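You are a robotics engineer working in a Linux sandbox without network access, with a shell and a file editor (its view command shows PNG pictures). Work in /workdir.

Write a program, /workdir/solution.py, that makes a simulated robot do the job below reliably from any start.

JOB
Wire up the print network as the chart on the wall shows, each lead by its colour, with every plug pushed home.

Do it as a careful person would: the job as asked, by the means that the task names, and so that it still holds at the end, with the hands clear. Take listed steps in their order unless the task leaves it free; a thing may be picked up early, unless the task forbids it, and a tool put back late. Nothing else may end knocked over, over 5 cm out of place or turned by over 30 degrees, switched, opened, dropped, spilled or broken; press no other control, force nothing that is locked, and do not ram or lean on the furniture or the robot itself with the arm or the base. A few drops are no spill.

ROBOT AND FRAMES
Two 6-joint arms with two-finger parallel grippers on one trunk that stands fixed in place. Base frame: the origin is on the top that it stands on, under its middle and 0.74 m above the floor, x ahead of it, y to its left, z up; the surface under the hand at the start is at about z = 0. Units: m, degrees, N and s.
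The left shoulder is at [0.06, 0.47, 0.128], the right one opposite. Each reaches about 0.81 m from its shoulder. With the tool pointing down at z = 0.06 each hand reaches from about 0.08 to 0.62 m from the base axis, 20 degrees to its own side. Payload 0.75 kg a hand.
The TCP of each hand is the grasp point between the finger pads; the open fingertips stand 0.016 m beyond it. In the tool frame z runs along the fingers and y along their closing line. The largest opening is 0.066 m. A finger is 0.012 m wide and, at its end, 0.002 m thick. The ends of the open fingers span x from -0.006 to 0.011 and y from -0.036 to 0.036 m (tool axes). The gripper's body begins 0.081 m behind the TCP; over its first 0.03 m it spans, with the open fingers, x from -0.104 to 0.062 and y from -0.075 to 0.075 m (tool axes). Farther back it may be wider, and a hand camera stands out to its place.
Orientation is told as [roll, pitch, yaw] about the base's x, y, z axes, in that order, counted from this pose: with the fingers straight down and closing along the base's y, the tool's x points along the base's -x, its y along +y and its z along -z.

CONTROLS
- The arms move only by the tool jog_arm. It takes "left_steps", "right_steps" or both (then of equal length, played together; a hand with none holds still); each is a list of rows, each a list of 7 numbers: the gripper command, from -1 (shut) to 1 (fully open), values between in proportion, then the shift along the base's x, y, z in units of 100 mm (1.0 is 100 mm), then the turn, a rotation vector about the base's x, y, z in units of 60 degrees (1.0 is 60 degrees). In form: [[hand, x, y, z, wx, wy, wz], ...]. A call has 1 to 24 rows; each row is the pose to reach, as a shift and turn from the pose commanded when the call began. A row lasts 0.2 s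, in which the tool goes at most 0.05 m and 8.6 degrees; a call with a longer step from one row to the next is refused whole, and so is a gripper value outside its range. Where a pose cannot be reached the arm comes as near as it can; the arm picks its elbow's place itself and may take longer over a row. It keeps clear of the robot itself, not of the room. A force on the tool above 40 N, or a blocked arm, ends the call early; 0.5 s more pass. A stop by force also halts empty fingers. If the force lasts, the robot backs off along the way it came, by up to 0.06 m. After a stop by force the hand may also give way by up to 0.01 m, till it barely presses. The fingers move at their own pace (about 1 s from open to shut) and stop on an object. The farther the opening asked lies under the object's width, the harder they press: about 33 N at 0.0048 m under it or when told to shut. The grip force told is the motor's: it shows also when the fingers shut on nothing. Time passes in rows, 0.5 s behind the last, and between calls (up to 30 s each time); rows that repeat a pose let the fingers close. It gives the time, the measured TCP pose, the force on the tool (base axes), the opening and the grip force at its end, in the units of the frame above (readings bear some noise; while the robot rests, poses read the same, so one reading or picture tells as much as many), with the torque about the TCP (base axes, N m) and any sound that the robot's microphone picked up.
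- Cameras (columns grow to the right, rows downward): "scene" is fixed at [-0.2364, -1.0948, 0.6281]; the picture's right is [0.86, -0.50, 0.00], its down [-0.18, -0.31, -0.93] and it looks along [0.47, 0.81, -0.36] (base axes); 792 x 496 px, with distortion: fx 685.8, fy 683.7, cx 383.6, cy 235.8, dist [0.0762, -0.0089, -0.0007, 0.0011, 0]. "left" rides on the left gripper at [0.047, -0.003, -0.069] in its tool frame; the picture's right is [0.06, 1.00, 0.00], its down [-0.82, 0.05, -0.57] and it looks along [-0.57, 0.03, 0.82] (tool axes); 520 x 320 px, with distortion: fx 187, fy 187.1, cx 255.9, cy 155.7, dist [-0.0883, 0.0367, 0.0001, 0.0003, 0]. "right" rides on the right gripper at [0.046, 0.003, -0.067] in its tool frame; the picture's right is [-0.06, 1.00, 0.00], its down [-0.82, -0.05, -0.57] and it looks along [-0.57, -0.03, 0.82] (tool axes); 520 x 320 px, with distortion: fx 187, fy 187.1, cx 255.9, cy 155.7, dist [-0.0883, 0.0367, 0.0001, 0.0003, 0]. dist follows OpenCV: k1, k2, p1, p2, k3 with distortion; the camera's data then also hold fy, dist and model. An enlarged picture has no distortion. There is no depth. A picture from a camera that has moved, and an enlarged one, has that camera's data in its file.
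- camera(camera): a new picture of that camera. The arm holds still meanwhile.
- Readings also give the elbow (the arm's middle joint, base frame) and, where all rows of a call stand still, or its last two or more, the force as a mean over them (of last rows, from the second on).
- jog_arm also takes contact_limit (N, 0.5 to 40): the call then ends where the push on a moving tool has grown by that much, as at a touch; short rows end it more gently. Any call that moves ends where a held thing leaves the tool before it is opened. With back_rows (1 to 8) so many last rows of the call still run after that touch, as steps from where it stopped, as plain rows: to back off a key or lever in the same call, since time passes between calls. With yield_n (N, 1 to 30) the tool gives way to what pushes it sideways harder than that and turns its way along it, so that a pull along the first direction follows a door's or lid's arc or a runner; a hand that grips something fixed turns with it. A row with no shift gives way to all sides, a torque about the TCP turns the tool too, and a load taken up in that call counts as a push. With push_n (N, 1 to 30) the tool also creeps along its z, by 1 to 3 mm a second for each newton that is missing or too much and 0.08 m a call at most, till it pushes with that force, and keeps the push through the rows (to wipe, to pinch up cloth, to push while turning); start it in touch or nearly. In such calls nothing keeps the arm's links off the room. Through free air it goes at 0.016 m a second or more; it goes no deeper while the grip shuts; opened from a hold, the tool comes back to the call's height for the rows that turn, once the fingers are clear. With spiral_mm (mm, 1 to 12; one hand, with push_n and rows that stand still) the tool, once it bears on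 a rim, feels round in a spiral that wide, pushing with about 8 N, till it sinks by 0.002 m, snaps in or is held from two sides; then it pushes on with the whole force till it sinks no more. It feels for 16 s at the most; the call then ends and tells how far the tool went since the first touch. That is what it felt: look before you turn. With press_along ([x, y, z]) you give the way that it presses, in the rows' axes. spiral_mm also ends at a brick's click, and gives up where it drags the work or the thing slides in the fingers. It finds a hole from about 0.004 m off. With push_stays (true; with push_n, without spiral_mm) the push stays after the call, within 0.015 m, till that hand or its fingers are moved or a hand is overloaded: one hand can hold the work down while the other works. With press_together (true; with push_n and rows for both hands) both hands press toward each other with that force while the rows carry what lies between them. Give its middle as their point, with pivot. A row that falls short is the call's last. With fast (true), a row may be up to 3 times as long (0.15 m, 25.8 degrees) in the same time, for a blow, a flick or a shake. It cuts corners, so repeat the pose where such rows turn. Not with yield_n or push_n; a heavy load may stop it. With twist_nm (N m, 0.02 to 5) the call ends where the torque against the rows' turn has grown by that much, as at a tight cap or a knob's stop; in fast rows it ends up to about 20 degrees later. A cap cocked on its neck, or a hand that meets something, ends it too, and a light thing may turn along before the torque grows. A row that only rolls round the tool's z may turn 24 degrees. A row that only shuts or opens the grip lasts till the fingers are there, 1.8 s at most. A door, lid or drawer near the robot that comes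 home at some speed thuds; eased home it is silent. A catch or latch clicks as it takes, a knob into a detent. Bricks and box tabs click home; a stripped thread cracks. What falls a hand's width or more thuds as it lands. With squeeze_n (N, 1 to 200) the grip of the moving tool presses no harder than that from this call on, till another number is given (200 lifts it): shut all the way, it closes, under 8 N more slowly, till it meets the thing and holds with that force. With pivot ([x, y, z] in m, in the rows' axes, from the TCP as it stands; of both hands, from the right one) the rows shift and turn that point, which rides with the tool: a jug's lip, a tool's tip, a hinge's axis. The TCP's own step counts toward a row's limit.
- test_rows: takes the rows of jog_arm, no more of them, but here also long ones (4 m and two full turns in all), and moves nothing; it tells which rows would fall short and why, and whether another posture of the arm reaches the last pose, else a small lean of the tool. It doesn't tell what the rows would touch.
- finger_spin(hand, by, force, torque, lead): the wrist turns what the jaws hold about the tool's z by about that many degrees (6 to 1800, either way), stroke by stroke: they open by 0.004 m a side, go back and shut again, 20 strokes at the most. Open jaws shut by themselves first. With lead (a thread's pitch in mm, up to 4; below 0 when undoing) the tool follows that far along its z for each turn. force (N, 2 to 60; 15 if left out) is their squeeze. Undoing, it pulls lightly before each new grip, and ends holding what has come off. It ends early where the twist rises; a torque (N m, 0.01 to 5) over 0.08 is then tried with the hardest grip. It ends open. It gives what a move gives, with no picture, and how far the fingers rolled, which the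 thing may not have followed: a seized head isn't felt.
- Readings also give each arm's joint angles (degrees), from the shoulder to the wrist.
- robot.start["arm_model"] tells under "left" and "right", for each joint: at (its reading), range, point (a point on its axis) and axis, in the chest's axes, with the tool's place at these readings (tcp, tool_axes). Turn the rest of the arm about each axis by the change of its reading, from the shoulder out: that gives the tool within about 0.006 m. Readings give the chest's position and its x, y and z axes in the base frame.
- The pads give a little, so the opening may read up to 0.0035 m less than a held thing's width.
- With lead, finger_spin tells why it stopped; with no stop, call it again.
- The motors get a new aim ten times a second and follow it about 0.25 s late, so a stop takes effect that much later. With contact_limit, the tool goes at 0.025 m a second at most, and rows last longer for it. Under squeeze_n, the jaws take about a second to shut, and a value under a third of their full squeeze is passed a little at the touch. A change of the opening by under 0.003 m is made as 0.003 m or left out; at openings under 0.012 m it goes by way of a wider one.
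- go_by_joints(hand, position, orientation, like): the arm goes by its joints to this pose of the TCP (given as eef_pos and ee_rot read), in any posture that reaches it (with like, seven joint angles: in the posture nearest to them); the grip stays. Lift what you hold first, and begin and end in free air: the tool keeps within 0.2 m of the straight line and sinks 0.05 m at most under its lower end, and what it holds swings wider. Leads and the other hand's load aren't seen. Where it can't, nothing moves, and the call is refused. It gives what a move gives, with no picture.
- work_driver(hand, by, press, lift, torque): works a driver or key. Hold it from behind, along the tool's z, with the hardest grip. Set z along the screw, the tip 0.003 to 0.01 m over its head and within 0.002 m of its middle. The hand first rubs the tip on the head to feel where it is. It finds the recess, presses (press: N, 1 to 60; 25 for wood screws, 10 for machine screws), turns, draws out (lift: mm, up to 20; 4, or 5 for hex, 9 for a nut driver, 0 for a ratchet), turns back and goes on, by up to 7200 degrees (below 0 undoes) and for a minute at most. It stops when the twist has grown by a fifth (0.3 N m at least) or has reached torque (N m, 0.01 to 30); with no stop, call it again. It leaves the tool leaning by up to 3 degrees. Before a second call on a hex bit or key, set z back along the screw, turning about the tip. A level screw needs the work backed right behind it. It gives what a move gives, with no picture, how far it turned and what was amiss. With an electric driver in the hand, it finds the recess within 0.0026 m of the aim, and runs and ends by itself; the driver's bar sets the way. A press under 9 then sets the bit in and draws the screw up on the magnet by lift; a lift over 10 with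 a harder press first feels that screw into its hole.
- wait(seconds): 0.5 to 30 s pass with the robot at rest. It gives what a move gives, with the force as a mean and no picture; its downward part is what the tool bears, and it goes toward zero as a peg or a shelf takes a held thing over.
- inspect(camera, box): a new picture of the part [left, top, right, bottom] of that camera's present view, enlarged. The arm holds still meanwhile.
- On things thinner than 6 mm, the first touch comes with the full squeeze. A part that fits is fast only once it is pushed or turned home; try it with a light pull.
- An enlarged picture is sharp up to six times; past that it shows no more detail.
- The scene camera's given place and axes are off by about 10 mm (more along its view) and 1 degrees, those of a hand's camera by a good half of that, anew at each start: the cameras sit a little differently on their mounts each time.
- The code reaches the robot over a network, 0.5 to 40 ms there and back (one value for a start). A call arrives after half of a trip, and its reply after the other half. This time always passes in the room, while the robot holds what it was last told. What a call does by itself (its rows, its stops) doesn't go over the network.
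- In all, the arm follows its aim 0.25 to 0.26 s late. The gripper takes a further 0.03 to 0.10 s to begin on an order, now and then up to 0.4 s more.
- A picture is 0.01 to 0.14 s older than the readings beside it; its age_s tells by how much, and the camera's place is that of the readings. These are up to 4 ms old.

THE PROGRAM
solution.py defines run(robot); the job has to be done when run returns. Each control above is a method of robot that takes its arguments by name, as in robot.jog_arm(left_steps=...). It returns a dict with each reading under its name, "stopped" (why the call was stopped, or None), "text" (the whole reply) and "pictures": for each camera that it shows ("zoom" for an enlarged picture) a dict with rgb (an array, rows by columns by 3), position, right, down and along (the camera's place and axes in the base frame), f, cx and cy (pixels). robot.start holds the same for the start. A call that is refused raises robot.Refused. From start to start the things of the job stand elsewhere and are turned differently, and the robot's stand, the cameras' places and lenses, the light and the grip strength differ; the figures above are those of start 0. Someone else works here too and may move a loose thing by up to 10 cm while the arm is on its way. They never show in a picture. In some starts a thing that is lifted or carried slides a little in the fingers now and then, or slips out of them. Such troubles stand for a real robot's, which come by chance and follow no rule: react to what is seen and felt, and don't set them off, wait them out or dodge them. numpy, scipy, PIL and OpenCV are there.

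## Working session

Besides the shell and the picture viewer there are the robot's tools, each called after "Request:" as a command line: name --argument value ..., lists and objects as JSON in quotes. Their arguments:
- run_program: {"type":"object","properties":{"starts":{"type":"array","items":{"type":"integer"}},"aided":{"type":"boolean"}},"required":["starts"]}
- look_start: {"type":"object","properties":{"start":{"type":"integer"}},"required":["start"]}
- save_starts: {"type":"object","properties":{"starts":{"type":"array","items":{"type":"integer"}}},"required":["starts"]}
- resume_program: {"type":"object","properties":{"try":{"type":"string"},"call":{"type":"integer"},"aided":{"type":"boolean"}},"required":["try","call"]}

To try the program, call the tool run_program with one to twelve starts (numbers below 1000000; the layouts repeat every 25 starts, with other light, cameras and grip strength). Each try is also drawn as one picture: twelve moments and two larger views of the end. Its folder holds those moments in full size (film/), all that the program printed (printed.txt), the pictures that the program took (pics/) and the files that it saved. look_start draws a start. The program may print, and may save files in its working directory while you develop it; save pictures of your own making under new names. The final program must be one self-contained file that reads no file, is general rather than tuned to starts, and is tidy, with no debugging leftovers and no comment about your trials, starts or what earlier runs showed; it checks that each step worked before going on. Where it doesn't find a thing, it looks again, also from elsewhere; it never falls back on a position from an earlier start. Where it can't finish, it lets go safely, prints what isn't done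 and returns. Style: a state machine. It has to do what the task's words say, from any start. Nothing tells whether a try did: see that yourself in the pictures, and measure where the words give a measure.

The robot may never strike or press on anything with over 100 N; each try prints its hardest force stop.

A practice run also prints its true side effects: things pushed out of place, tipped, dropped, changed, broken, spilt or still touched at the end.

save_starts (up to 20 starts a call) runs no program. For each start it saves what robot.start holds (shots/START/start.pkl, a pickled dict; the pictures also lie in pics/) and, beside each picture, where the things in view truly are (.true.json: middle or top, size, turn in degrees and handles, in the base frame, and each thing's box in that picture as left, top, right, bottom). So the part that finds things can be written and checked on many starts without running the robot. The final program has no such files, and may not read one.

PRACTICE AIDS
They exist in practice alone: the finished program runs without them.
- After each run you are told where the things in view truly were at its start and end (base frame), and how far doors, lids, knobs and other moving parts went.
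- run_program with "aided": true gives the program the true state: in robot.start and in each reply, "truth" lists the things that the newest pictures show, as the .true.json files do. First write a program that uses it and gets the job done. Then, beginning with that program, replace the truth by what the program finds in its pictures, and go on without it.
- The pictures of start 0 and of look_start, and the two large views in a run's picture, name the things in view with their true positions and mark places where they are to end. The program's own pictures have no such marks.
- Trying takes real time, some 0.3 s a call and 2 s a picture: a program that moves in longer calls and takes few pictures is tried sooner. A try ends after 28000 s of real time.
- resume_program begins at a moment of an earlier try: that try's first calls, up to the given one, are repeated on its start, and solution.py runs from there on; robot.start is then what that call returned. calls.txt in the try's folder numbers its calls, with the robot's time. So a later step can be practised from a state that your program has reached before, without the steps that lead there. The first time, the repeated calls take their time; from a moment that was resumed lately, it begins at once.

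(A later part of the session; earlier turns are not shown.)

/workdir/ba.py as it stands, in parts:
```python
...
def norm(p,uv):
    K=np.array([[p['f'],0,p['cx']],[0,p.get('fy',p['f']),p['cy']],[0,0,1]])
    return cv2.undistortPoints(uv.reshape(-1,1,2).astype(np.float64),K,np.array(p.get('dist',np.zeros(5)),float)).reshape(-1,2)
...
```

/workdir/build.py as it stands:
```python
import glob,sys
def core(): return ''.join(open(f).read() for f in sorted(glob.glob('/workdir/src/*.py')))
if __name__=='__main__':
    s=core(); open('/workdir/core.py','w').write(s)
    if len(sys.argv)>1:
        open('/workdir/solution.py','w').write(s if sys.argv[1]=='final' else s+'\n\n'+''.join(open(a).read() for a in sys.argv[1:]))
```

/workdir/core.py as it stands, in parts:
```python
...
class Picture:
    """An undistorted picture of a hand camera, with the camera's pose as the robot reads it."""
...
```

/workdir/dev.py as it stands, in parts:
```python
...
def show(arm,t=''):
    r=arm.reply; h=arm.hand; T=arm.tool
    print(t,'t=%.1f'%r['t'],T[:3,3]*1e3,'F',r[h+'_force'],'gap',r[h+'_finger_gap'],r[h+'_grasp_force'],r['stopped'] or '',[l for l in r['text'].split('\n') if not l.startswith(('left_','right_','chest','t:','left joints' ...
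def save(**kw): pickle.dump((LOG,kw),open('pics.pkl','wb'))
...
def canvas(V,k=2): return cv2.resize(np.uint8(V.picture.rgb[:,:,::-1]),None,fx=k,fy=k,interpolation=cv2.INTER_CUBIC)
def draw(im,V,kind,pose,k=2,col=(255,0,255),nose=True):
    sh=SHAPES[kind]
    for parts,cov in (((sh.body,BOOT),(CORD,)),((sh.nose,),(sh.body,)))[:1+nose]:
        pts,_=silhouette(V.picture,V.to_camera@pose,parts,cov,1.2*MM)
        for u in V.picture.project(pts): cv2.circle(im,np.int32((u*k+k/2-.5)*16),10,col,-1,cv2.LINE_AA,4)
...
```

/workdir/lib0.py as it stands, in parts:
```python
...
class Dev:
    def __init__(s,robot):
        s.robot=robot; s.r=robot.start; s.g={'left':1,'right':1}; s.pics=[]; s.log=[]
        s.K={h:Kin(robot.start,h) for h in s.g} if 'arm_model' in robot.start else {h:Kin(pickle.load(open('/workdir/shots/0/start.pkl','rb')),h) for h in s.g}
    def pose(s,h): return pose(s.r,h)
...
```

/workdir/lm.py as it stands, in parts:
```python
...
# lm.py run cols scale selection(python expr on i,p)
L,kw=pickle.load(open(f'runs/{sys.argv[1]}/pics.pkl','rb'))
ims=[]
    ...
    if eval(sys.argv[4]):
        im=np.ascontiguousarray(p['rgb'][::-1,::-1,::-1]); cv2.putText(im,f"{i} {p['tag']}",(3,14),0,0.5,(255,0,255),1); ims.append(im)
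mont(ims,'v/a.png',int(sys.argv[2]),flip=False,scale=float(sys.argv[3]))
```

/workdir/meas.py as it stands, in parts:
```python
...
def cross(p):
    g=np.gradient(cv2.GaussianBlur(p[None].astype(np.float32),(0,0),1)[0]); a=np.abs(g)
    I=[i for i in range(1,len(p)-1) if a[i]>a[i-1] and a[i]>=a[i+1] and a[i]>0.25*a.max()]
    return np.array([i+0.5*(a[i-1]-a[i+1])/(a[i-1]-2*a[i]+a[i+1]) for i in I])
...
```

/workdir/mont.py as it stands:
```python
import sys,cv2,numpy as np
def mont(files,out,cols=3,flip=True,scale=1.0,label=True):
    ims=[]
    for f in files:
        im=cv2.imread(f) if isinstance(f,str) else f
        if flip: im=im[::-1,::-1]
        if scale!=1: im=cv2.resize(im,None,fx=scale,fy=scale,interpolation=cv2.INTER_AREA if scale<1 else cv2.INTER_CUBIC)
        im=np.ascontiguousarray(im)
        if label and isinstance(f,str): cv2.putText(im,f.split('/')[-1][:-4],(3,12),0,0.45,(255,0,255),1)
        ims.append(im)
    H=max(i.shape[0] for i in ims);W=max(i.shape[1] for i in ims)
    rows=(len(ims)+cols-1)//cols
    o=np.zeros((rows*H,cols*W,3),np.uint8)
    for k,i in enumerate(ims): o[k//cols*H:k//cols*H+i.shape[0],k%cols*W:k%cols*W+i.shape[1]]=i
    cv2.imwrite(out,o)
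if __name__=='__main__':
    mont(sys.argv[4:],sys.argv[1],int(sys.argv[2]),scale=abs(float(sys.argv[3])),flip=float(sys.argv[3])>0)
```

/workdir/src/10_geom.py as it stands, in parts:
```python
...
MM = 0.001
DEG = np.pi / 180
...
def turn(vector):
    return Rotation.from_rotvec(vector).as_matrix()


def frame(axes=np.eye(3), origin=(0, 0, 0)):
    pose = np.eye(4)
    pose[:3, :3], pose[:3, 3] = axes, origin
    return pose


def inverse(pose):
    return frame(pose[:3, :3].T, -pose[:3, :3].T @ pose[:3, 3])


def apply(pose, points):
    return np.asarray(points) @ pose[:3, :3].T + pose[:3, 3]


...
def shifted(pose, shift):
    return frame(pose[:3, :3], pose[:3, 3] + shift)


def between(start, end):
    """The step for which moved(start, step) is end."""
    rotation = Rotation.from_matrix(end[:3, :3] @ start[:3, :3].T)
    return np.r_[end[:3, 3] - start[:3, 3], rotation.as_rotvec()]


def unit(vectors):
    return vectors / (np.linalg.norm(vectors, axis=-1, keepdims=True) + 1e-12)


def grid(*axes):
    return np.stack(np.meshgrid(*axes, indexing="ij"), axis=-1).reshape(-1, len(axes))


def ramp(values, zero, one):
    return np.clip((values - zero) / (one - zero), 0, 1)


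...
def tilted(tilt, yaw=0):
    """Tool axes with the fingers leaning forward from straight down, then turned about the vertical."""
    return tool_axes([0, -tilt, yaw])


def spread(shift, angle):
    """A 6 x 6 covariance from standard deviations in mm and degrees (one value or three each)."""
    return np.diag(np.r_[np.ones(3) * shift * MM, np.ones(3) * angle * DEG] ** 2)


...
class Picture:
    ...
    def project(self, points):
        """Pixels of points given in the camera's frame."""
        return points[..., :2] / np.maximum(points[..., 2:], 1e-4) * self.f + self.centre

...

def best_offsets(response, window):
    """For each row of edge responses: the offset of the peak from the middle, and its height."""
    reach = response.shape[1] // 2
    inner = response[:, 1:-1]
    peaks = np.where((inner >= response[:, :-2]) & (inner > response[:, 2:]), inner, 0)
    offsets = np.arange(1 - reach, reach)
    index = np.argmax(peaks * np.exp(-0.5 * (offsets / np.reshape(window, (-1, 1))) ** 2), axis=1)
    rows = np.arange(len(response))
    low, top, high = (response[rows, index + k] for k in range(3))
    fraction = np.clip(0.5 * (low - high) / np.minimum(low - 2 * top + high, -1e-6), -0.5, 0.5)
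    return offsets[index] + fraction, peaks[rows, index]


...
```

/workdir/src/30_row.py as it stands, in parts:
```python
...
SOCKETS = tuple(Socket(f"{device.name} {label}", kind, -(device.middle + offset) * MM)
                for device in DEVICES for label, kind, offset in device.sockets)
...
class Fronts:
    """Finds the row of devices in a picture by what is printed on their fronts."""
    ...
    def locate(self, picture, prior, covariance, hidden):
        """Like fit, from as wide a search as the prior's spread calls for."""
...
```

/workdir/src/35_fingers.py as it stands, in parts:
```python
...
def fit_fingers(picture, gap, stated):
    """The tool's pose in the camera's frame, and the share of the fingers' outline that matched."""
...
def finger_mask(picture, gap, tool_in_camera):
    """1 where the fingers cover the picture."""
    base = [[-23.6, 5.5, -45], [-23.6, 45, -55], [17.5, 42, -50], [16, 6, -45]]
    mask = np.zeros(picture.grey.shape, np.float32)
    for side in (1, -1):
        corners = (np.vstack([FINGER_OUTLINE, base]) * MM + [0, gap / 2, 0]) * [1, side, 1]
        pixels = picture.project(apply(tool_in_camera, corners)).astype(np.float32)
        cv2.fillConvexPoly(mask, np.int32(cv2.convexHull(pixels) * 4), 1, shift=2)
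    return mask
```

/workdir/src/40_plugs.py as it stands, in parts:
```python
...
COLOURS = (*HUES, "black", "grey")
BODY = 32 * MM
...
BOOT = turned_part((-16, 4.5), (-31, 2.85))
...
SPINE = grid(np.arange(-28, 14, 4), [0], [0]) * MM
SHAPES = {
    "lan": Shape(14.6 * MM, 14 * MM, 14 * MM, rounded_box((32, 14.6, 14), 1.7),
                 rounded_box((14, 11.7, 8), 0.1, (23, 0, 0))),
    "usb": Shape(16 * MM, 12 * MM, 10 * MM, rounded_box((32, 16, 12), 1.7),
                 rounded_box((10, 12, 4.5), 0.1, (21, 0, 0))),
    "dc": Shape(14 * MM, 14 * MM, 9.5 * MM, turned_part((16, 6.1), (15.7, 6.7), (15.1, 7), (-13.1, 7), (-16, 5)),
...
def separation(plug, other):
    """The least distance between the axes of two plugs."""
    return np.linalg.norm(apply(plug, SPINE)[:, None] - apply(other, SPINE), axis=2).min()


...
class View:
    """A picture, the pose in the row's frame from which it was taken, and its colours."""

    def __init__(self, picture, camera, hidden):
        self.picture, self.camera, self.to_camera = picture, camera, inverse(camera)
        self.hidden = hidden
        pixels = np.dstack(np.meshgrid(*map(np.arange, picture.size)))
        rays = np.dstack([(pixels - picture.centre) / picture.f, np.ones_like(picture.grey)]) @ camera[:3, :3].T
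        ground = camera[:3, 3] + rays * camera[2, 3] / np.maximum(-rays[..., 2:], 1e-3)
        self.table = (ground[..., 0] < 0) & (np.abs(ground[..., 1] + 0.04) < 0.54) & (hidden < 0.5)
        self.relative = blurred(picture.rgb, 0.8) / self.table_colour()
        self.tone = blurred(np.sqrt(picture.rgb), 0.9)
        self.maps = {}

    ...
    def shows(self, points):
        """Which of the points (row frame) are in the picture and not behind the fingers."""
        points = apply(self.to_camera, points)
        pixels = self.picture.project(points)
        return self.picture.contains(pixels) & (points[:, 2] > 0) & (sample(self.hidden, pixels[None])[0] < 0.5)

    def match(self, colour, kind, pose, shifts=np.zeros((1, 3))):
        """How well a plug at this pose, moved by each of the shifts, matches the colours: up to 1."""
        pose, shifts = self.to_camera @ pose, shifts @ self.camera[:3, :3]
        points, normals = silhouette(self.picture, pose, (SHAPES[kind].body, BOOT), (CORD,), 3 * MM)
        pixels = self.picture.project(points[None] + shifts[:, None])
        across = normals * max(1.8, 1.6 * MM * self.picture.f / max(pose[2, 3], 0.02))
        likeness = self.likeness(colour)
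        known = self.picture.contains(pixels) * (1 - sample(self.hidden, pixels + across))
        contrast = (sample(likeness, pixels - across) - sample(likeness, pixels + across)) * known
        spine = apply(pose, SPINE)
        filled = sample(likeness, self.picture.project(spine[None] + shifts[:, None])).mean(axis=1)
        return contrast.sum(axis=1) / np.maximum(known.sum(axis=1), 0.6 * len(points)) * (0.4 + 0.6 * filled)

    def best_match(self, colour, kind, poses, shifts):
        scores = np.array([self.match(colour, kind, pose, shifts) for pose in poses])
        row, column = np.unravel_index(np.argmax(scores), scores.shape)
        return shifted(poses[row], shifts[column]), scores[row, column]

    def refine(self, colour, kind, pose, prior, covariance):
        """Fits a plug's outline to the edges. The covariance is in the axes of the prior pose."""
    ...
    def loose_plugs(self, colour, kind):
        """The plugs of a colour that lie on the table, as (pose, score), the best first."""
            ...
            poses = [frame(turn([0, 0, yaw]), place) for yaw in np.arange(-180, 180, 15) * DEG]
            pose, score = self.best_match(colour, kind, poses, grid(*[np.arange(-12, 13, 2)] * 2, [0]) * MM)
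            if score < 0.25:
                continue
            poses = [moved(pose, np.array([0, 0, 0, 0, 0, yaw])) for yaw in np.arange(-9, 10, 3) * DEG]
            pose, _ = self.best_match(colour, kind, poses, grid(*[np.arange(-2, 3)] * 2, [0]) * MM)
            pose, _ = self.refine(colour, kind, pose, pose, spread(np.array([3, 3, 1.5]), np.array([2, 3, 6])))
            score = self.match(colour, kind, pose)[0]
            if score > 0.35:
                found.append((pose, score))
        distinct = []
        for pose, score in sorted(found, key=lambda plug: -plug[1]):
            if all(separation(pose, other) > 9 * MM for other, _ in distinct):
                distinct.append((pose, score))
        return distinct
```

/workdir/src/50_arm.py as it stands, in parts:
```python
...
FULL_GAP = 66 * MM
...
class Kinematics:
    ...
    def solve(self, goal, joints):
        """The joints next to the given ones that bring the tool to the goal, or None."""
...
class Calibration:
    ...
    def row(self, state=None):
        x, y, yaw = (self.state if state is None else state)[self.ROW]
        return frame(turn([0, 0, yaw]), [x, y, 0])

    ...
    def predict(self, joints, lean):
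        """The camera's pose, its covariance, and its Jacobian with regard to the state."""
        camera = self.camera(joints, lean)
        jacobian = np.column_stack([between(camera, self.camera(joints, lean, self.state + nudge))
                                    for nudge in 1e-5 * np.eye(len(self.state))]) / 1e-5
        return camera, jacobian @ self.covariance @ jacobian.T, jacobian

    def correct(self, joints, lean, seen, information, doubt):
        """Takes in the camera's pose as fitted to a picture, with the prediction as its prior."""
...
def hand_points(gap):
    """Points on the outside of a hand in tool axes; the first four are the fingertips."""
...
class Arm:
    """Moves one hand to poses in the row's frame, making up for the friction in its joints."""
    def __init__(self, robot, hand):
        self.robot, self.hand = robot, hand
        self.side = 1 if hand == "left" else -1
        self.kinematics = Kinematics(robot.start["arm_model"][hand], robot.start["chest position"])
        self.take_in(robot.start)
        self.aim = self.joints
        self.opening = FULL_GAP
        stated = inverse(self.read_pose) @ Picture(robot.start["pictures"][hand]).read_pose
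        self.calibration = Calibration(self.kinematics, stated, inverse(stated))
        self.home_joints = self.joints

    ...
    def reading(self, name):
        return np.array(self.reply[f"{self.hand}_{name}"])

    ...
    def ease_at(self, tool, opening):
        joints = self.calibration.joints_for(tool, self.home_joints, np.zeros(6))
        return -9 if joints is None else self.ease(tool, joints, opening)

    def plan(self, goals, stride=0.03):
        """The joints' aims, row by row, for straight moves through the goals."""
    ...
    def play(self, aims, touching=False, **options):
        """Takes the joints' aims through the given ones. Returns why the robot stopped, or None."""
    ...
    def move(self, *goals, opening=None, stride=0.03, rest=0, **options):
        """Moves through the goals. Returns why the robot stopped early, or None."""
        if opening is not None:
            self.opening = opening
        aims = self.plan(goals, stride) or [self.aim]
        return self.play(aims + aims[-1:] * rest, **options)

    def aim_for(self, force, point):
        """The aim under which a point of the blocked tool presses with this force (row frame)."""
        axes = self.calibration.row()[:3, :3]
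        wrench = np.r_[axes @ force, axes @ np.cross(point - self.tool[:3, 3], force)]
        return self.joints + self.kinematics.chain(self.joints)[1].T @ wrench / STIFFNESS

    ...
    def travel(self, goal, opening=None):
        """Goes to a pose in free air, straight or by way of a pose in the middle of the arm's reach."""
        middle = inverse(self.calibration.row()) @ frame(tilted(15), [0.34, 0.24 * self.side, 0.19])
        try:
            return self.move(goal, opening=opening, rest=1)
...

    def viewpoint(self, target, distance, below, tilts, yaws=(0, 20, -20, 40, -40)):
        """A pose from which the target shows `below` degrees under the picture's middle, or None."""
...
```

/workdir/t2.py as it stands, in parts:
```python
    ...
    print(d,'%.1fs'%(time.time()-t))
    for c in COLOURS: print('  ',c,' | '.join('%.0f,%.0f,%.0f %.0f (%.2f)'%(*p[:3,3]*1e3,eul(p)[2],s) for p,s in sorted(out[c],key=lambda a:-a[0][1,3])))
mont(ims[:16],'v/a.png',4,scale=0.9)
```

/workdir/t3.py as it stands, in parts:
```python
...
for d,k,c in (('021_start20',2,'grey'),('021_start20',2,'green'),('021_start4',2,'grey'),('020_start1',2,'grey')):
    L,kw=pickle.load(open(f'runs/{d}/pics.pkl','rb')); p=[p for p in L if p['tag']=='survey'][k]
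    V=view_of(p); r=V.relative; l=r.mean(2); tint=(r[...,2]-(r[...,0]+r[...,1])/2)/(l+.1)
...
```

```bash
cd /workdir; cat >> src/50_arm.py <<'E'

    def settle(self, goal, error, tolerance, tries):
        """Moves to the goal again and again until error(tool) is within the tolerance."""
        for _ in range(tries):
            self.move(goal, stride=0.012)
            if error(self.tool) < tolerance:
                return True
        return False

    def grip(self, opening):
        self.opening = opening
        self.play([self.aim])

    def heard(self, sound):
        return any(line.startswith("heard") and sound in line for line in self.reply["text"].splitlines())

    def look(self, box, covers=()):
        """Takes a picture, corrects the calibration by the fronts in it, and returns it as a view."""
        picture, calibration = self.picture(box), self.calibration
        hidden = finger_mask(picture, self.gap, calibration.tool_in_camera)
        prior, covariance, _ = calibration.predict(self.joints, self.lean)
        covered = hidden.copy()
        for points in covers:
            cover(covered, picture.project(apply(inverse(prior), points)))
        seen, information, matched = FRONTS.locate(picture, prior, covariance, covered)
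        surprise = between(prior, seen) @ np.linalg.solve(covariance, between(prior, seen))
        located = len(matched) > 50 and surprise < 60
        if located:
            first = covariance[0, 0] > 0.02 ** 2
            calibration.correct(self.joints, self.lean, seen, information, spread(3, 1) if first else spread(0.15, 0.08))
        return View(picture, self.camera, hidden, len(matched) * located)
E
python3 - <<'E'
s=open('src/30_row.py').read()
s+='\n\nFRONTS = Fronts()\n'
open('src/30_row.py','w').write(s)
s=open('src/35_fingers.py').read()
s=s.replace('''        pixels = picture.project(apply(tool_in_camera, corners)).astype(np.float32)
        cv2.fillConvexPoly(mask, np.int32(cv2.convexHull(pixels) * 4), 1, shift=2)
''','''        cover(mask, picture.project(apply(tool_in_camera, corners)))
''')
open('src/35_fingers.py','w').write(s)
s=open('src/10_geom.py').read()
s=s.replace('''def best_offsets(''','''def cover(mask, pixels):
    """Sets the mask to 1 inside the convex hull of the pixels."""
    hull = cv2.convexHull(np.clip(pixels, -5000, 5000).astype(np.float32))
    cv2.fillConvexPoly(mask, np.int32(hull * 4), 1, shift=2)


def best_offsets(''')
open('src/10_geom.py','w').write(s)
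s=open('src/40_plugs.py').read()
s=s.replace('''    def __init__(self, picture, camera, hidden):''','''    def __init__(self, picture, camera, hidden, landmarks=0):''').replace("        self.hidden = hidden\n","        self.hidden, self.landmarks = hidden, landmarks\n")
s=s.replace('''            if score > 0.35:
''','''            if score > 0.35 and self.shows_plug(pose):
''').replace('''    def match(self''','''    def shows_plug(self, pose):
        return self.shows(apply(pose, grid([-36, -16, 0, 10], [-4, 4], [0]) * MM)).all()

    def match(self''')
open('src/40_plugs.py','w').write(s)
E
cat > src/70_job.py <<'E'


# ---------------------------------------------------------------------------------------------
# The job
# ---------------------------------------------------------------------------------------------

TABLE_BOX, NEAR_BOX, HELD_BOX = (100, 0, 420, 197), (130, 40, 390, 200), (150, 65, 370, 200)
PICK_OPENING, RELEASE_OPENING = 32 * MM, 27 * MM
GRIP_BEHIND = 4 * MM        # the grasp point, behind the middle of a plug's body
HOVER = 45 * MM
TABLE_SPOTS = [(-0.11, 0.27), (-0.11, 0.06), (-0.11, -0.16), (-0.11, -0.38)]


def heading(pose):
    return np.arctan2(pose[1, 0], pose[0, 0])


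def grasp_for(plug, kind, tilt):
    """The tool's pose for taking a plug, with the fingertips just above what it lies on."""
    rise = np.arcsin(plug[2, 0])
    rise *= abs(rise) > 5 * DEG
    height = SHAPES[kind].height / 2
    middle = [*plug[:2, 3], height if plug[2, 3] < height + 2.5 * MM else plug[2, 3]]
    level = frame(turn([0, 0, heading(plug)]) @ turn([0, -rise, 0]), middle)
    reach = -(hand_points(0)[:4] @ tilted(tilt).T)[:, 2].min()
    return level @ frame(tilted(tilt), [-GRIP_BEHIND, 0, reach + MM - height])


def backed(tool, distance):
    return tool @ frame(origin=(0, 0, -distance))


@dataclass
class Task:
    """One plug on its way into one socket."""
    colour: str
    socket: Socket
    plug: np.ndarray            # where it lay when last seen
    arm: Arm
    tilt: float
    held: np.ndarray = None     # its pose in the tool's frame
    attempts: int = 0

    @property
    def kind(self):
        return self.socket.kind

    @property
    def shape(self):
        return SHAPES[self.kind]

    def tool_at(self, depth):
        """The tool's pose at which the plug's tip is this deep in its socket."""
        behind = BODY / 2 + self.shape.nose_length - depth
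        return shifted(self.socket.pose, [-behind, 0, 0]) @ inverse(self.held)

    def tip(self, tool):
        """Where the plug's tip is, from the middle of the socket's mouth."""
        return apply(tool @ self.held, [BODY / 2 + self.shape.nose_length, 0, 0]) - self.socket.pose[:3, 3]


class Job:
    """The state machine. Each state is a method that returns the next state, or None at the end."""

    def __init__(self, robot):
        self.left, self.right = Arm(robot, "left"), Arm(robot, "right")
        self.working = None
        self.wiring = {}                                    # socket: colour
        self.seated = set()
        self.loose = {colour: [] for colour in COLOURS}     # poses of the plugs on the table
        self.task = None

    def run(self, state):
        while state is not None:
            state = state()

    # Helpers

    def park(self, arm):
        arm.travel(inverse(arm.calibration.row()) @ frame(tilted(0), [0.34, 0.42 * arm.side, 0.21]))

    def use(self, arm):
        if self.working is not arm:
            self.park(self.left if arm is self.right else self.right)
            self.working = arm
        return arm

    def open_sockets(self, colour):
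        return [socket for socket in SOCKETS if self.wiring[socket] == colour and socket not in self.seated]

    def look_at_table(self, x, y, yaws=(0, 20, -20, 40, -40)):
        """Looks at a spot on the table and brings the list of loose plugs up to date."""
        near, far = (self.left, self.right) if y > -0.06 else (self.right, self.left)
        for arm in (self.working, near, far) if abs(y + 0.06) < 0.08 else (near, far):
            pose = arm.viewpoint(np.array([x, y, 0]), 0.3, 23, (10, 0, -10, 20), yaws)
            if pose is not None:
                self.use(arm).travel(pose, FULL_GAP)
                view = arm.look(TABLE_BOX)
                for colour in COLOURS:
                    self.note_plugs(view, colour)
                return view
        return None

    def note_plugs(self, view, colour):
        sockets = self.open_sockets(colour)
        seen = [pose for pose, _ in view.loose_plugs(colour, sockets[0].kind)] if sockets else []
        kept = [pose for pose in self.loose[colour] if not view.shows_plug(pose)
                and all(separation(pose, other) > 12 * MM for other in seen)]
        self.loose[colour] = (seen + kept)[:len(sockets)]
        return seen

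    def way(self, plug, socket):
        """The arm and the tilt that best take a plug to a socket, or None."""
        options = []
        for arm in (self.left, self.right):
            for tilt in (30, 35, 25, 40, 20, 45, 15):
                grasp = grasp_for(plug, socket.kind, tilt)
                seated = shifted(socket.pose, [-BODY / 2, 0, 0]) @ frame(tilted(tilt), [-GRIP_BEHIND, 0, 12 * MM])
                ease = arm.ease_at(seated, RELEASE_OPENING)
                if ease > 0:
                    ease = min(ease, *(arm.ease_at(pose, PICK_OPENING) + 0.3 for pose in (grasp, backed(grasp, HOVER))))
                if ease > 0.3:
                    options.append((ease - abs(tilt - 30) / 60 + 0.1 * (arm is self.working), arm, tilt))
                if ease >= 1:
                    break
        return max(options, key=lambda option: option[0])[1:] if options else None

    def measure_held(self):
        """Fits the plug in the hand to a new picture. Returns how well it matches."""
        task, arm = self.task, self.task.arm
        expected = arm.tool @ task.held
        view = arm.look(HELD_BOX, [apply(expected, np.vstack([task.shape.body, task.shape.nose, BOOT]) * 1.1)])
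        expected = arm.tool @ task.held
        poses = [expected @ frame(turn([0, pitch, 0])) for pitch in np.array([0, -4, 4, -8, 8, -14, 14]) * DEG]
        shifts = grid(np.arange(-10, 10.1, 1), [0], np.arange(-5, 5.1, 1)) * MM @ expected[:3, :3].T
        start, _ = view.best_match(task.colour, task.kind, poses, shifts)
        pose, share = view.refine(task.colour, task.kind, start, expected,
                                  spread(np.array([2, 0.4, 1.5]), np.array([0.7, 2.5, 0.7])))
        task.held = inverse(arm.tool) @ pose
        return view.match(task.colour, task.kind, pose)[0]

    # States

    def calibrate(self):
        for arm in (self.left, self.right):
            self.use(arm)
            calibration, base = arm.calibration, inverse(arm.calibration.row())
            arm.travel(base @ frame(tilted(-10), [0.30, 0.22 * arm.side, 0.17]), 0.03)
            tool, share = fit_fingers(arm.picture((130, 60, 390, 220)), arm.gap, calibration.tool_in_camera)
            calibration.tool_in_camera, calibration.camera_in_tool = tool, inverse(tool)
            arm.travel(base @ frame(tilted(25), [0.33, 0.15 * arm.side, 0.17]), FULL_GAP)
            arm.look(NEAR_BOX)
            inner, outer = (0, 0.23) if arm is self.left else (-0.17, -0.43)
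            for y, distance, tilts, yaws in ((inner, 0.16, (35, 25, 45), (0, 15, 30)), (outer, 0.17, (15, 25), (-15, 0)),
                                             (inner, 0.2, (25, 35, 15), (15, 30, 0))):
                pose = arm.viewpoint(np.array([0, y, 0.05]), distance, 3, tilts, yaws)
                if pose is not None:
                    arm.travel(pose)
                    arm.look((130, 60, 390, 220))
        return self.read_chart

    def read_chart(self):
        self.wiring = dict(zip(SOCKETS, "black black blue yellow yellow blue green green grey red grey orange red orange".split()))
        return self.survey

    def survey(self):
        for spot in TABLE_SPOTS[::-1]:
            self.look_at_table(*spot)
        return self.choose

    def cost(self, colour, plug, socket):
        others = [pose for poses in self.loose.values() for pose in poses if pose is not plug]
        cost = abs(plug[1, 3] - socket.y) - 0.3 * (len(self.open_sockets(colour)) == 1)
        for other in others:
            aside = np.abs(apply(other, SPINE[3:])[:, 1] - socket.y).min()
            cost += ramp(aside, 0.035, 0.015) * (3 if other[0, 3] > -0.08 else 1)
        return cost

    def choose(self):
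        options = []
        for colour, plugs in self.loose.items():
            sockets = self.open_sockets(colour)
            plugs = sorted(plugs, key=lambda plug: -plug[1, 3])
            pairs = zip(plugs, sockets) if len(plugs) == len(sockets) else ()
            options += [(self.cost(colour, plug, socket), colour, plug, socket) for plug, socket in pairs]
        for _, colour, plug, socket in sorted(options, key=lambda option: option[0]):
            way = self.way(plug, socket)
            if way is not None:
                self.task = Task(colour, socket, plug, *way)
                return self.approach
        return self.finish

    def approach(self):
        task, arm = self.task, self.use(self.task.arm)
        for _ in range(3):
            hover = backed(grasp_for(task.plug, task.kind, task.tilt), HOVER)
            if np.linalg.norm(between(arm.tool, hover)[:3]) > 0.03:
                arm.travel(shifted(hover, [0, 0, 0.04]), PICK_OPENING)
            arm.move(hover, opening=PICK_OPENING, rest=1)
            seen = self.note_plugs(arm.look(NEAR_BOX), task.colour)
            if not seen:
                break
            plug = min(seen, key=lambda pose: np.linalg.norm(pose[:3, 3] - task.plug[:3, 3]))
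            change, task.plug = between(task.plug, plug), plug
            if np.linalg.norm(change[:2]) < 10 * MM and abs(change[5]) < 12 * DEG:
                return self.grasp
        return self.survey

    def grasp(self):
        task, arm = self.task, self.task.arm
        grasp = grasp_for(task.plug, task.kind, task.tilt)
        arm.move(backed(grasp, 18 * MM), stride=0.015)
        arm.settle(grasp, lambda tool: np.linalg.norm(between(tool, grasp)[:3] * [0.7, 0.7, 1.5]), 1.8 * MM, 3)
        arm.grip(0)
        held = inverse(arm.tool) @ task.plug
        axis = unit(held[:3, 0] * [1, 0, 1])
        task.held = frame(np.column_stack([axis, [0, 1, 0], np.cross(axis, [0, 1, 0])]), held[:3, 3] * [1, 0, 1])
        self.loose[task.colour] = [pose for pose in self.loose[task.colour] if pose is not task.plug]
        return self.lift

    def lift(self):
        task, arm = self.task, self.task.arm
        back = min(0, -0.09 - arm.tool[0, 3])
        arm.move(shifted(arm.tool, [back / 2, 0, 0.025]), shifted(arm.tool, [back, 0, 0.055]), stride=0.015, rest=1)
        self.measure_held()
        return self.carry

    def carry(self):
        task, arm = self.task, self.task.arm
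        arm.move(shifted(task.tool_at(-0.055), [0, 0, 0.018]), task.tool_at(-0.03), stride=0.02)
        return self.align

    def align(self):
        task, arm = self.task, self.task.arm
        arm.move(task.tool_at(-14 * MM), stride=0.01, rest=1)
        self.measure_held()
        for depth in (-11, -8, -6, -4.5, -3.5, -3, -2.5):
            arm.move(task.tool_at(depth * MM))
            if depth > -7 and np.linalg.norm(task.tip(arm.tool)[1:]) < 0.6 * MM:
                break
        return self.enter

    def enter(self):
        task, arm = self.task, self.task.arm
        arm.play(arm.plan([task.tool_at(5 * MM)], 0.003), touching=True)
        if task.tip(arm.tool)[0] < 2.2 * MM:
            arm.play([arm.aim] * 2, push_n=8, spiral_mm=4, press_along=arm.calibration.row()[:3, 0].tolist())
            arm.aim = arm.joints
        return self.push

    def push(self):
        task, arm = self.task, self.task.arm
        for force in (12, 20, 26):
            tip = task.socket.pose[:3, 3]
            arm.play([*np.linspace(arm.aim, arm.aim_for([force, 0, 0], tip), 4)[1:]], touching=True)
            if arm.heard("snap"):
                break
        arm.play([arm.joints], touching=True)
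        return self.release

    def release(self):
        task, arm = self.task, self.task.arm
        arm.grip(RELEASE_OPENING)
        arm.move(backed(arm.tool, 0.03), shifted(backed(arm.tool, 0.045), [0, 0, 0.015]), stride=0.012, rest=1)
        arm.look(NEAR_BOX)
        self.seated.add(task.socket)
        others = [pose[1, 3] for pose in self.loose[task.colour]]
        self.look_at_table(-0.11, np.mean([task.socket.y, *others]))
        return self.choose

    def finish(self):
        for arm in (self.left, self.right):
            self.park(arm)


def run(robot):
    job = Job(robot)
    job.run(job.calibrate)
E
cat > shim.py <<'E'
# ---- development shim: logging and checkpoints
import pickle,traceback,os,sys,json,copy
np.set_printoptions(precision=1,suppress=True,linewidth=200)
_CFG=json.load(open('/workdir/cfg.json'))
_U=np.r_[[1e3]*3,[1/DEG]*3]; _LOG=[]; _S=dict(calls=0,state='',job=None); _F=None
def _p(*a): print(*a,file=_F,flush=True)
def _e(T): return np.r_[T[:3,3]*1e3,Rotation.from_matrix(T[:3,:3]).as_euler('xyz',degrees=True)]
class _Robot:
    def __init__(s,r): s.r=r; s.start=r.start; s.Refused=r.Refused
    def __getattr__(s,n):
        f=getattr(s.r,n)
        def g(**k):
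            _S['calls']+=1; r=f(**k); _S['t']=r.get('t',_S.get('t')); return r
        return g
def _wrap(cls,name,after):
    f=getattr(cls,name)
    def g(s,*a,**k):
        r=f(s,*a,**k); after(s,r,*a,**k); return r
    setattr(cls,name,g)
def _look(a,V,*x,**k):
    P=V.picture; t=_S['job'].task
    _LOG.append(dict(rgb=np.uint8(P.rgb),f=P.f,cx=P.centre[0],cy=P.centre[1],right=[1,0,0],down=[0,1,0],along=[0,0,1],position=[0,0,0],tag=_S['state'],hand=a.hand,cam=a.camera,tool=a.tool,gap=a.gap,tic=a.calibration.tool_in_camera,row=a.calibration.row(),fits=[],seated=[SOCKETS.index(s) for s in _S['job'].seated],
        task=t and dict(colour=t.colour,kind=t.kind,held=t.held,plug=t.plug,socket=t.socket and SOCKETS.index(t.socket)),truth=a.reply.get('truth')))
    _p('    pic',len(_LOG)-1,'marks',V.landmarks,_S.pop('loc',''))
_wrap(Arm,'look',_look)
def _loc(s,r,P,prior,S,h):
    d=between(prior,r[0]); _S['loc']='%d %s chi %.0f'%(len(r[2]),d*_U,d@np.linalg.solve(S,d))
_wrap(Fronts,'locate',_loc)
def _ref(V,r,colour,kind,*a,**k):
    if _LOG: _LOG[-1]['fits'].append((colour,kind,r[0]))
_wrap(View,'refine',_ref)
def _play(a,r,aims,touching=False,**k):
    t=_S['job'].task; h=a.hand
    ex=[l for l in a.reply['text'].split('\n') if l and not l.startswith(('left_','right_','chest','t:','left joints','right joints'))]
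    if _S['state'] in ('align','enter','push','feel') or r or ex or _S['state'] in _CFG.get('trace',()):
        pos='tip %s'%_e(a.tool@t.held@frame(origin=(BODY/2+t.shape.nose_length,0,0))).__sub__(np.r_[t.socket.pose[:3,3]*1e3,0,0,0]) if t and t.held is not None and t.socket else 'tool %s'%(a.tool[:3,3]*1e3)
        _p('    #%d'%_S['calls'],pos,'F',a.reading('force'),'gap %.1f'%(a.gap*1e3),' '.join(ex)[:230])
_wrap(Arm,'play',_play)
_wrap(Job,'measure_held',lambda j,r,*a,**k:_p('    held',_e(frame(tilted(j.task.tilt))@j.task.held),r,'gap %.1f'%(j.task.arm.gap*1e3),j.task.arm.reading('grasp_force')))
def _name(s): return getattr(s,'__name__',None)
def _dump(job,state):
    for a in (job.left,job.right): a.robot,a._r=None,a.reply; a.reply={k:v for k,v in a.reply.items() if k!='pictures'}
    try: b=_pk(job)
    finally:
        for a in (job.left,job.right): a.robot=_S['robot']; a.reply=a.__dict__.pop('_r')
    open('ck/%d.pkl'%_S['calls'],'wb').write(pickle.dumps((b,state)))
def _pk(job):
    import io
    class Pk(pickle.Pickler):
        def persistent_id(s,o):
            if isinstance(o,Socket): return ('S',SOCKETS.index(o))
            if isinstance(o,type) and o.__name__ in globals() and globals()[o.__name__] is o and o.__module__==Job.__module__: return ('C',o.__name__)
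        def reducer_override(s,o):
            if type(o).__module__==Job.__module__ and not isinstance(o,type) and hasattr(o,'__dict__') and not callable(o):
                return object.__new__,(type(o),),{k:v for k,v in o.__dict__.items() if k!='_r'}
            return NotImplemented
    f=io.BytesIO(); Pk(f).dump(job); return f.getvalue()
def _unpk(b):
    import io
    class Un(pickle.Unpickler):
        def persistent_load(s,i): return SOCKETS[i[1]] if i[0]=='S' else globals()[i[1]]
    return Un(io.BytesIO(b)).load()
class _Done(BaseException): pass
def _step(job,state):
    n=_name(state); _S['state']=n; t=job.task
    if n=='choose' and len(job.seated)>=_CFG.get('limit',99): raise _Done
    if n=='approach': _p('==',t.colour,t.socket and t.socket.name,t.arm.hand,t.tilt,_e(t.plug))
    if n=='choose': _p('  loose',' '.join('%s(%s)'%(c[:3],';'.join('%.0f,%.0f,%.0f'%tuple(_e(p)[[0,1,5]]) for p in v)) for c,v in job.loose.items() if v))
    _p('  %s #%d t=%s'%(n,_S['calls'],_S.get('t')))
    _dump(job,n); return state()
if hasattr(Job,'step'): Job.step=lambda j,s:_step(j,s)
def run(robot):
    global _F
    _F=open('log.txt','w'); os.makedirs('ck',exist_ok=True); R=_S['robot']=_Robot(robot)
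    try:
        if 'arm_model' in robot.start: job=_S['job']=Job(R); state=job.calibrate
        else:
            d,c=_CFG['resume']; b,n=pickle.load(open(f'/workdir/runs/{d}/ck/{c}.pkl','rb')); job=_S['job']=_unpk(b); _S['calls']=c
            for k,v in Job(_Robot(type('R',(),dict(start=pickle.load(open('/workdir/shots/0/start.pkl','rb')),Refused=None))())).__dict__.items(): job.__dict__.setdefault(k,v)
            for a in (job.left,job.right): a.robot=R
            state=getattr(job,_CFG.get('state',n))
        job.run(state)
    except _Done: pass
    except Exception: traceback.print_exc(file=_F)
    _p('END',_S.get('t'),_S['calls'],'seated',len(job.seated)); pickle.dump((_LOG,{}),open('pics.pkl','wb'))
E
python3 - <<'E'
s=open('src/70_job.py').read()
s=s.replace('''        while state is not None:
            state = state()
''','''        while state is not None:
            state = self.step(state)

    def step(self, state):
        return state()
''')
open('src/70_job.py','w').write(s)
E
echo '{"limit":4}' > cfg.json; python3 build.py shim.py; python3 -c "import solution"
```

```text
(no output)
```

Request:
run_program --starts '[0]'

```text
start 0: the program ran to its end; ended at 233 s after 160 calls; force stops 0; side effects: none; picture: runs/022_start0/film.png
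truly, at the start (base frame, m): black usb lead middle [0.216, 0.343, 0.003]; black usb plug middle [0.313, 0.411, 0.006], turned -69.0 degrees; black usb plug middle [0.333, 0.36, 0.006], turned -69.0 degrees; blue network lead middle [0.147, 0.187, 0.003]; blue network plug middle [0.263, 0.214, 0.007], turned -90.0 degrees; blue network plug middle [0.263, 0.16, 0.007], turned -90.0 degrees; yellow network lead middle [0.258, 0.095, 0.003]; yellow network plug middle [0.367, 0.146, 0.007], turned -78.0 degrees; yellow network plug middle [0.378, 0.093, 0.007], turned -78.0 degrees; green network lead middle [0.255, -0.026, 0.004]; green network plug middle [0.363, 0.011, 0.007], turned -87.0 degrees; green network plug middle [0.374, -0.015, 0.007], turned -72.0 degrees; grey usb lead middle [0.262, -0.089, 0.003]; grey usb plug middle [0.379, -0.101, 0.006], turned -106.0 degrees; grey usb plug middle [0.362, -0.152, 0.006], turned -109.0 degrees; red power lead middle [0.203, -0.208, 0.003]
truly, at the end (base frame, m): black usb lead middle [0.216, 0.343, 0.003]; black usb plug middle [0.313, 0.411, 0.006], turned -69.0 degrees; black usb plug middle [0.333, 0.36, 0.006], turned -69.0 degrees; blue network lead middle [0.295, 0.154, 0.023]; blue network plug middle [0.401, 0.251, 0.046], turned -90.0 degrees; blue network plug middle [0.396, 0.049, 0.045], turned -95.0 degrees; yellow network lead middle [0.275, 0.094, 0.012]; yellow network plug middle [0.368, 0.146, 0.007], turned -81.0 degrees; yellow network plug middle [0.401, 0.101, 0.046], turned -90.0 degrees; green network lead middle [0.255, -0.026, 0.004]; green network plug middle [0.363, 0.011, 0.007], turned -87.0 degrees; green network plug middle [0.374, -0.015, 0.007], turned -72.0 degrees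; grey usb lead middle [0.262, -0.089, 0.003]; grey usb plug middle [0.379, -0.101, 0.006], turned -106.0 degrees; grey usb plug middle [0.362, -0.152, 0.006], turned -109.0 degrees; red power lead middle [0.203, -0.208, 0.003]
```

```bash
cd /workdir; sed -n '17,150p' runs/022_start0/log.txt | cut -c1-260
cat > lv.py <<'E'
# lv.py run cols scale expr : pictures with fits drawn
from dev import *
from mont import mont
L,_=pickle.load(open(f'runs/{sys.argv[1]}/pics.pkl','rb')); ims=[]; k=float(sys.argv[3])
for i,p in enumerate(L):
    if eval(sys.argv[4]):
        V=type('V',(),dict(picture=Picture(p),to_camera=inverse(p['cam']))); im=canvas(V,k)
        if len(sys.argv)<6:
            for c,kind,pose in p['fits']: draw(im,V,kind,pose,k)
        im=np.ascontiguousarray(im[::-1,::-1]); cv2.putText(im,f"{i} {p['tag']}",(3,14),0,0.5,(255,0,255),1); ims.append(im)
mont(ims,'v/a.png',int(sys.argv[2]),flip=False)
E
python3 lv.py 022_start0 4 0.9 '12<=i<32'
```

```text
  choose #31 t=44.9
== yellow GATEWAY WAN left 30 [-45.9  46.    7.2  -0.2  -1.5  12.9]
  approach #31 t=44.9
    pic 12 marks 395 395 [-0.1 -0.3  0.1 -0.1  0.1 -0.2] chi 1
  grasp #34 t=49.3
  lift #39 t=53.9
    pic 13 marks 226 226 [ 0.4  0.  -0.1 -0.  -0.  -0. ] chi 0
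    held [ 7.  -0.2 -8.9  0.1  1.9  0.6] 0.8333333 gap 13.8 33.2
  carry #41 t=55.9
  align #42 t=57.5
    #43 tip [-13.7  -0.8  -0.6   0.2   0.2  -0.3] F [-4.4  7.   1.6] gap 13.8 
    pic 14 marks 415 415 [ 0.  -0.6 -0.3  0.1 -0.   0.3] chi 2
    held [ 7.5 -0.1 -9.2 -0.1  1.2  0.6] 0.8671374 gap 13.8 33.0
    #45 tip [-10.4  -1.1   1.6   0.1   0.2  -0.1] F [-2.5  3.6 -3.1] gap 13.8 
    #46 tip [-8.4 -0.5 -1.  -0.   0.2 -0. ] F [0.2 0.8 1.6] gap 13.8 
    #47 tip [-4.1 -2.1  0.5  0.1 -0.2 -0.1] F [-2.   2.2  1.6] gap 13.8 
    #48 tip [-4.6 -0.8 -1.3 -0.   0.2 -0.1] F [ 4.9 -9.6 -2.1] gap 13.8 
    #49 tip [-3.   1.1  0.4 -0.2 -0.2  0.1] F [ 4.8 -7.8 -3.7] gap 13.8 
    #50 tip [-3.4  0.7 -1.1 -0.   0.2  0.2] F [-3.8  7.5 -0.4] gap 13.8 
    #51 tip [-1.7  0.1 -0.9  0.4  0.2 -0.2] F [-3.7  5.1  0.7] gap 13.8 
  enter #51 t=64.1
    #52 tip [ 0.1 -0.7 -0.5  0.1  0.2  0.3] F [-11.3  13.2   3.9] gap 13.8 
    #53 tip [ 5.8 -1.  -0.1  0.2  1.3 -0.3] F [ 0.4 -0.6 -0.5] gap 13.8 the left tool went since the first touch: [0.0059, 0.0004, 0.0009] stopped in row 2 (left hand): it sank and bears again, or is held from two sides; the commanded pose is now the measured 
  push #53 t=70.9
    #54 tip [ 6.4 -0.8  0.2  0.2  1.2 -0.3] F [-10.5   1.4  -1.6] gap 13.8 
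    #55 tip [11.   0.1  1.1  0.1  0.5 -0.6] F [-13.4  -4.   -6.2] gap 13.8 heard: snap
    #56 tip [11.5  0.5  1.1  0.   0.3 -0.5] F [ 3.6 -7.1 -0.9] gap 13.8 
  release #56 t=74.1
    pic 15 marks 1017 1017 [ 0.   0.2 -0.   0.1  0.   0.1] chi 0
    pic 16 marks 1002 1002 [-0.3 -0.1  0.3  0.   0.   0. ] chi 0
  loose red(-96,-260,-15;-110,-312,-15) ora(-29,-391,-39;-63,-434,-40) yel(-54,99,-0) gre(-45,-62,19;-56,-36,3) blu(-155,112,1;-155,166,0) bla(-83,315,22;-103,364,22) gre(-54,-200,-18;-38,-149,-19)
  choose #61 t=79.0
== orange POWER DC B right 30 [ -63.2 -433.8    8.1   -0.3   -1.6  -39.5]
  approach #61 t=79.0
    pic 17 marks 229 229 [ 0.2  0.7 -0.4  0.2  0.2  0. ] chi 2
  grasp #65 t=86.4
  lift #70 t=91.1
    pic 18 marks 246 246 [-0.3  0.2 -0.3 -0.   0.1 -0. ] chi 1
    held [  4.9   0.1 -10.5   0.    0.   -0.1] 0.8695652 gap 12.8 32.8
  carry #72 t=92.8
  align #73 t=95.5
    #74 tip [-13.2  -0.7  -0.2   0.1   0.1  -0. ] F [-6.9 -1.2 -0.2] gap 12.8 
    pic 19 marks 299 299 [ 0.1 -0.5 -0.4 -0.1  0.1  0. ] chi 1
    held [  4.6   0.1 -10.2   0.1   0.8  -0.4] 0.8695652 gap 12.8 33.0
    #76 tip [-12.4  -1.3  -1.7  -0.2   0.4  -0.1] F [0.4 0.5 3.7] gap 12.8 
    #77 tip [-6.9 -0.9 -1.7 -0.1  0.2 -0.1] F [-5.7 -0.4  1.9] gap 12.8 
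    #78 tip [-4.7  0.3  1.7  0.1 -0.4  0.2] F [ 2.2 -0.8 -6.2] gap 12.8 
    #79 tip [-5.   0.6 -1.4 -0.1  0.3  0.1] F [-6.1 -1.9 -1.4] gap 12.8 
    #80 tip [-3.3 -1.3  2.3  0.  -0.4 -0.3] F [ 1.   1.9 -3.5] gap 12.8 
    #81 tip [-3.3  0.6 -1.1  0.  -0.1 -0.1] F [-5.5 -1.8  1.6] gap 12.8 
    #82 tip [-1.8  0.1  1.3 -0.  -0.3  0.3] F [ 1.8  1.1 -5.4] gap 12.8 
  enter #82 t=102.0
    #83 tip [ 1.6 -0.1 -4.5 -0.4  0.9  0.6] F [-16.3  -1.8   4. ] gap 12.8 
    #84 tip [ 5.  -0.1 -4.4 -3.8  5.2  0.7] F [-17.2   1.9 -10.1] gap 13.1 the right tool went since the first touch: [0.0043, 0.0002, 0.0028]
  push #84 t=119.9
    #85 tip [10.6  0.2 -0.  -3.7  3.8  0.6] F [-28.4   2.1  -6.5] gap 13.4 heard: snap
    #86 tip [10.6  0.1  0.1 -3.6  3.6 -0. ] F [-19.1   2.4  -7.1] gap 13.1 
  release #86 t=121.8
    pic 20 marks 542 542 [-0.3 -0.4 -0.3 -0.   0.   0. ] chi 0
    pic 21 marks 1088 1088 [-0.3 -0.4 -0.1  0.1  0.   0.1] chi 1
  loose red(-110,-314,-15;-96,-261,-15) ora(-30,-391,-2) yel(-54,99,-0) gre(-45,-62,19;-56,-36,3) blu(-155,112,1;-155,166,0) bla(-83,315,22;-103,364,22) gre(-54,-199,-21;-38,-149,-19)
  choose #91 t=126.7
== blue COMPUTER LAN left 30 [-155.   165.8    8.4    0.3    0.7    0.4]
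  approach #91 t=126.7
    pic 22 marks 450 450 [ 0.2 -0.3 -0.  -0.  -0.1 -0.1] chi 0
  survey #95 t=132.2
    pic 23 marks 1232 1232 [-0.1  0.3 -0.2  0.   0.  -0.1] chi 0
    pic 24 marks 1380 1380 [-0.3 -0.2  0.3  0.1 -0.2 -0. ] chi 1
    pic 25 marks 986 986 [-0.1 -0.   0.1  0.  -0.  -0. ] chi 0
    pic 26 marks 832 832 [ 0.2  0.  -0.2 -0.1  0.  -0.1] chi 0
  loose red(-96,-260,-15;-110,-312,-15) ora(-29,-390,-1) yel(-61,100,2) gre(-44,-62,19;-56,-36,3) blu(-154,114,-1;-154,167,-1) bla(-103,365,22;-83,314,21) gre(-54,-200,-18;-37,-149,-19)
  choose #105 t=149.0
== blue COMPUTER LAN left 30 [-154.2  167.1    7.8    0.3    3.2   -1.2]
  approach #105 t=149.0
    pic 27 marks 411 411 [-0.  -0.2  0.1 -0.  -0.1 -0.1] chi 0
  grasp #108 t=152.6
  lift #112 t=156.3
    pic 28 marks 190 190 [ 0.1 -0.  -0.2 -0.   0.  -0. ] chi 0
    held [  1.1  -0.2 -10.7   0.7   2.1  -0.5] 1.0 gap 13.8 33.0
  carry #114 t=158.0
  align #115 t=160.1
    #116 tip [-13.7   1.2  -5.1   0.3   0.6   0.3] F [-4.5  3.4  0.7] gap 13.8 
    pic 29 marks 373 373 [ 0.6 -0.1 -0.8  0.1 -0.1  0.1] chi 2
    held [  0.9  -0.3 -10.4   1.    2.3  -0.3] 0.9946406 gap 13.8 32.7
    #118 tip [-9.7  1.5 -2.7  0.2  0.3  0.1] F [ 6.3 -6.4 -2.5] gap 13.8 
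    #119 tip [-7.6  2.8  0.4  0.   0.   0.2] F [-0.5 -0.1 -5.1] gap 13.8 
    #120 tip [-6.5 -0.6 -0.1 -0.1  0.1 -0.1] F [-3.7  4.5  1. ] gap 13.8 
  enter #120 t=163.6
    #121 tip [ 1.2 -1.  -1.6 -0.2  0.5  0.1] F [-20.1  11.1   9.2] gap 13.8 
    #122 tip [ 7.3 -0.4  0.7  1.6  5.3 -0.9] F [-16.9   5.6  -9.1] gap 13.8 the left tool went since the first touch: [0.0072, 0.0009, 0.0045]
  push #122 t=181.9
    #123 tip [10.2 -0.2  0.7  1.3  5.1 -0.6] F [-27.    4.4  -7.9] gap 13.8 
    #124 tip [12.2 -0.4  1.1  1.3  5.  -0.6] F [-38.    6.2  -7.5] gap 13.8 heard: snap
    #125 tip [12.2 -0.4  1.   1.3  5.  -0.5] F [-16.3   2.8  -6.8] gap 13.8 
  release #125 t=184.9
    pic 30 marks 727 727 [-0.6  0.6 -0.7 -0.1 -0.2 -0.1] chi 3
    pic 31 marks 953 953 [0.  0.3 0.1 0.1 0.  0. ] chi 0
  loose red(-96,-260,-15;-110,-312,-15) ora(-29,-390,-1) yel(-62,99,4) gre(-55,-35,2;-44,-62,19) blu(-145,114,-26) bla(-102,365,22;-83,315,22) gre(-54,-200,-18;-37,-149,-19)
  choose #130 t=189.9
== blue GATEWAY LAN 1 left 30 [-144.8  113.9    7.7   -0.1   -0.6  -25.9]
  approach #130 t=189.9
    pic 32 marks 326 326 [ 0.3 -0.1  0.1  0.  -0.1 -0.1] chi 0
  grasp #133 t=194.0
  lift #137 t=197.8
    pic 33 marks 225 225 [ 0.5 -0.   0.   0.  -0.   0.1] chi 1
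    held [ 11.   -0.3 -10.7   0.5   1.4  -0.2] 0.73141426 gap 13.8 32.7
  carry #139 t=199.4
  align #140 t=201.8
    #141 tip [-12.3  -3.   -5.5   0.2   0.1  -0.2] F [-4.1  9.2  0.4] gap 13.8 
    pic 34 marks 258 258 [-0.1 -0.2  0.4 -0.   0.1 -0. ] chi 0
    held [ 11.   -0.3 -10.7   0.5   0.9  -0.3] 0.716026 gap 13.8 32.7
    #143 tip [-12.1  -1.3  -6.    0.6   0.2  -0.4] F [ 2.3 -3.6 -4.2] gap 13.8 
    #144 tip [-7.1 -1.9 -0.  -0.1 -0.1  0.1] F [-0.5 -0.6 -5.3] gap 13.8 
    #145 tip [-5.4 -2.5  3.2 -0.5 -0.2 -0.3] F [  5.1 -11.7  -2. ] gap 13.8 
    #146 tip [-5.2 -0.4  2.5 -0.4 -0.1  0.3] F [0.3 0.6 1.8] gap 13.8 
    #147 tip [-4.9 -0.9 -0.8 -0.1  0.1  0.1] F [-4.2  5.9  1.2] gap 13.8 
    #148 tip [-0.4 -0.3  0.9 -0.1 -0.2  0.1] F [ 0.6 -1.9 -2. ] gap 13.8 
    #149 tip [-3.3 -2.4  0.9  0.  -0.2 -0.3] F [ 5.1 -9.1 -2.6] gap 13.8 
  enter #149 t=208.2
    #150 tip [-1.3 -3.7 -1.8 -0.   0.3 -0.9] F [-7.9 10.3  0.9] gap 13.8 
    #151 tip [ 5.5 -0.5 -0.8  0.3  1.9 -5.3] F [-0.3  2.3 -3.3] gap 13.8 the left tool went since the first touch: [0.0074, 0.0069, 0.0024] stopped in row 2 (left hand): it sank and bears again, or is held from two sides; the commanded pose is now the measured
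  push #151 t=223.8
    #152 tip [ 5.8 -0.5 -0.4  0.2  1.8 -5.3] F [-12.9  -1.    0.3] gap 13.8 
    #153 tip [ 6.1 -0.5 -0.4  0.3  1.7 -5.4] F [-23.    6.6  -1.6] gap 13.8 
    #154 tip [ 6.6 -0.9 -0.7  0.5  1.6 -5.6] F [-0.2  2.8 -2.3] gap 13.8 stops so far: 1 stopped in row 3 (left hand): the arm was blocked; the commanded pose is now the measured one
    #155 tip [ 6.6 -0.9 -0.7  0.6  1.6 -5.7] F [-1.4  2.3 -2.2] gap 13.8 stops so far: 1
  release #155 t=228.1
    #156 tip [ 6.5 -0.4 -0.8  0.7  1.7 -5.6] F [-1.2  4.4 -1.6] gap 26.9 stops so far: 1
    #157 tip [-16.8   0.3  51.7   1.1   2.   -5.8] F [-0.4 -1.  -5.1] gap 26.9 stops so far: 1
    pic 35 marks 932 932 [-0.3  0.5 -0.  -0.  -0.1  0. ] chi 1
    #159 tip [-137.1   -3.3  153.8    0.1   20.4   -0. ] F [ 0.2  0.7 -5.5] gap 65.9 stops so far: 1
    pic 36 marks 710 710 [-0.1 -0.2  0.4  0.1  0.  -0. ] chi 1
END 233.0 160 seated 4
```

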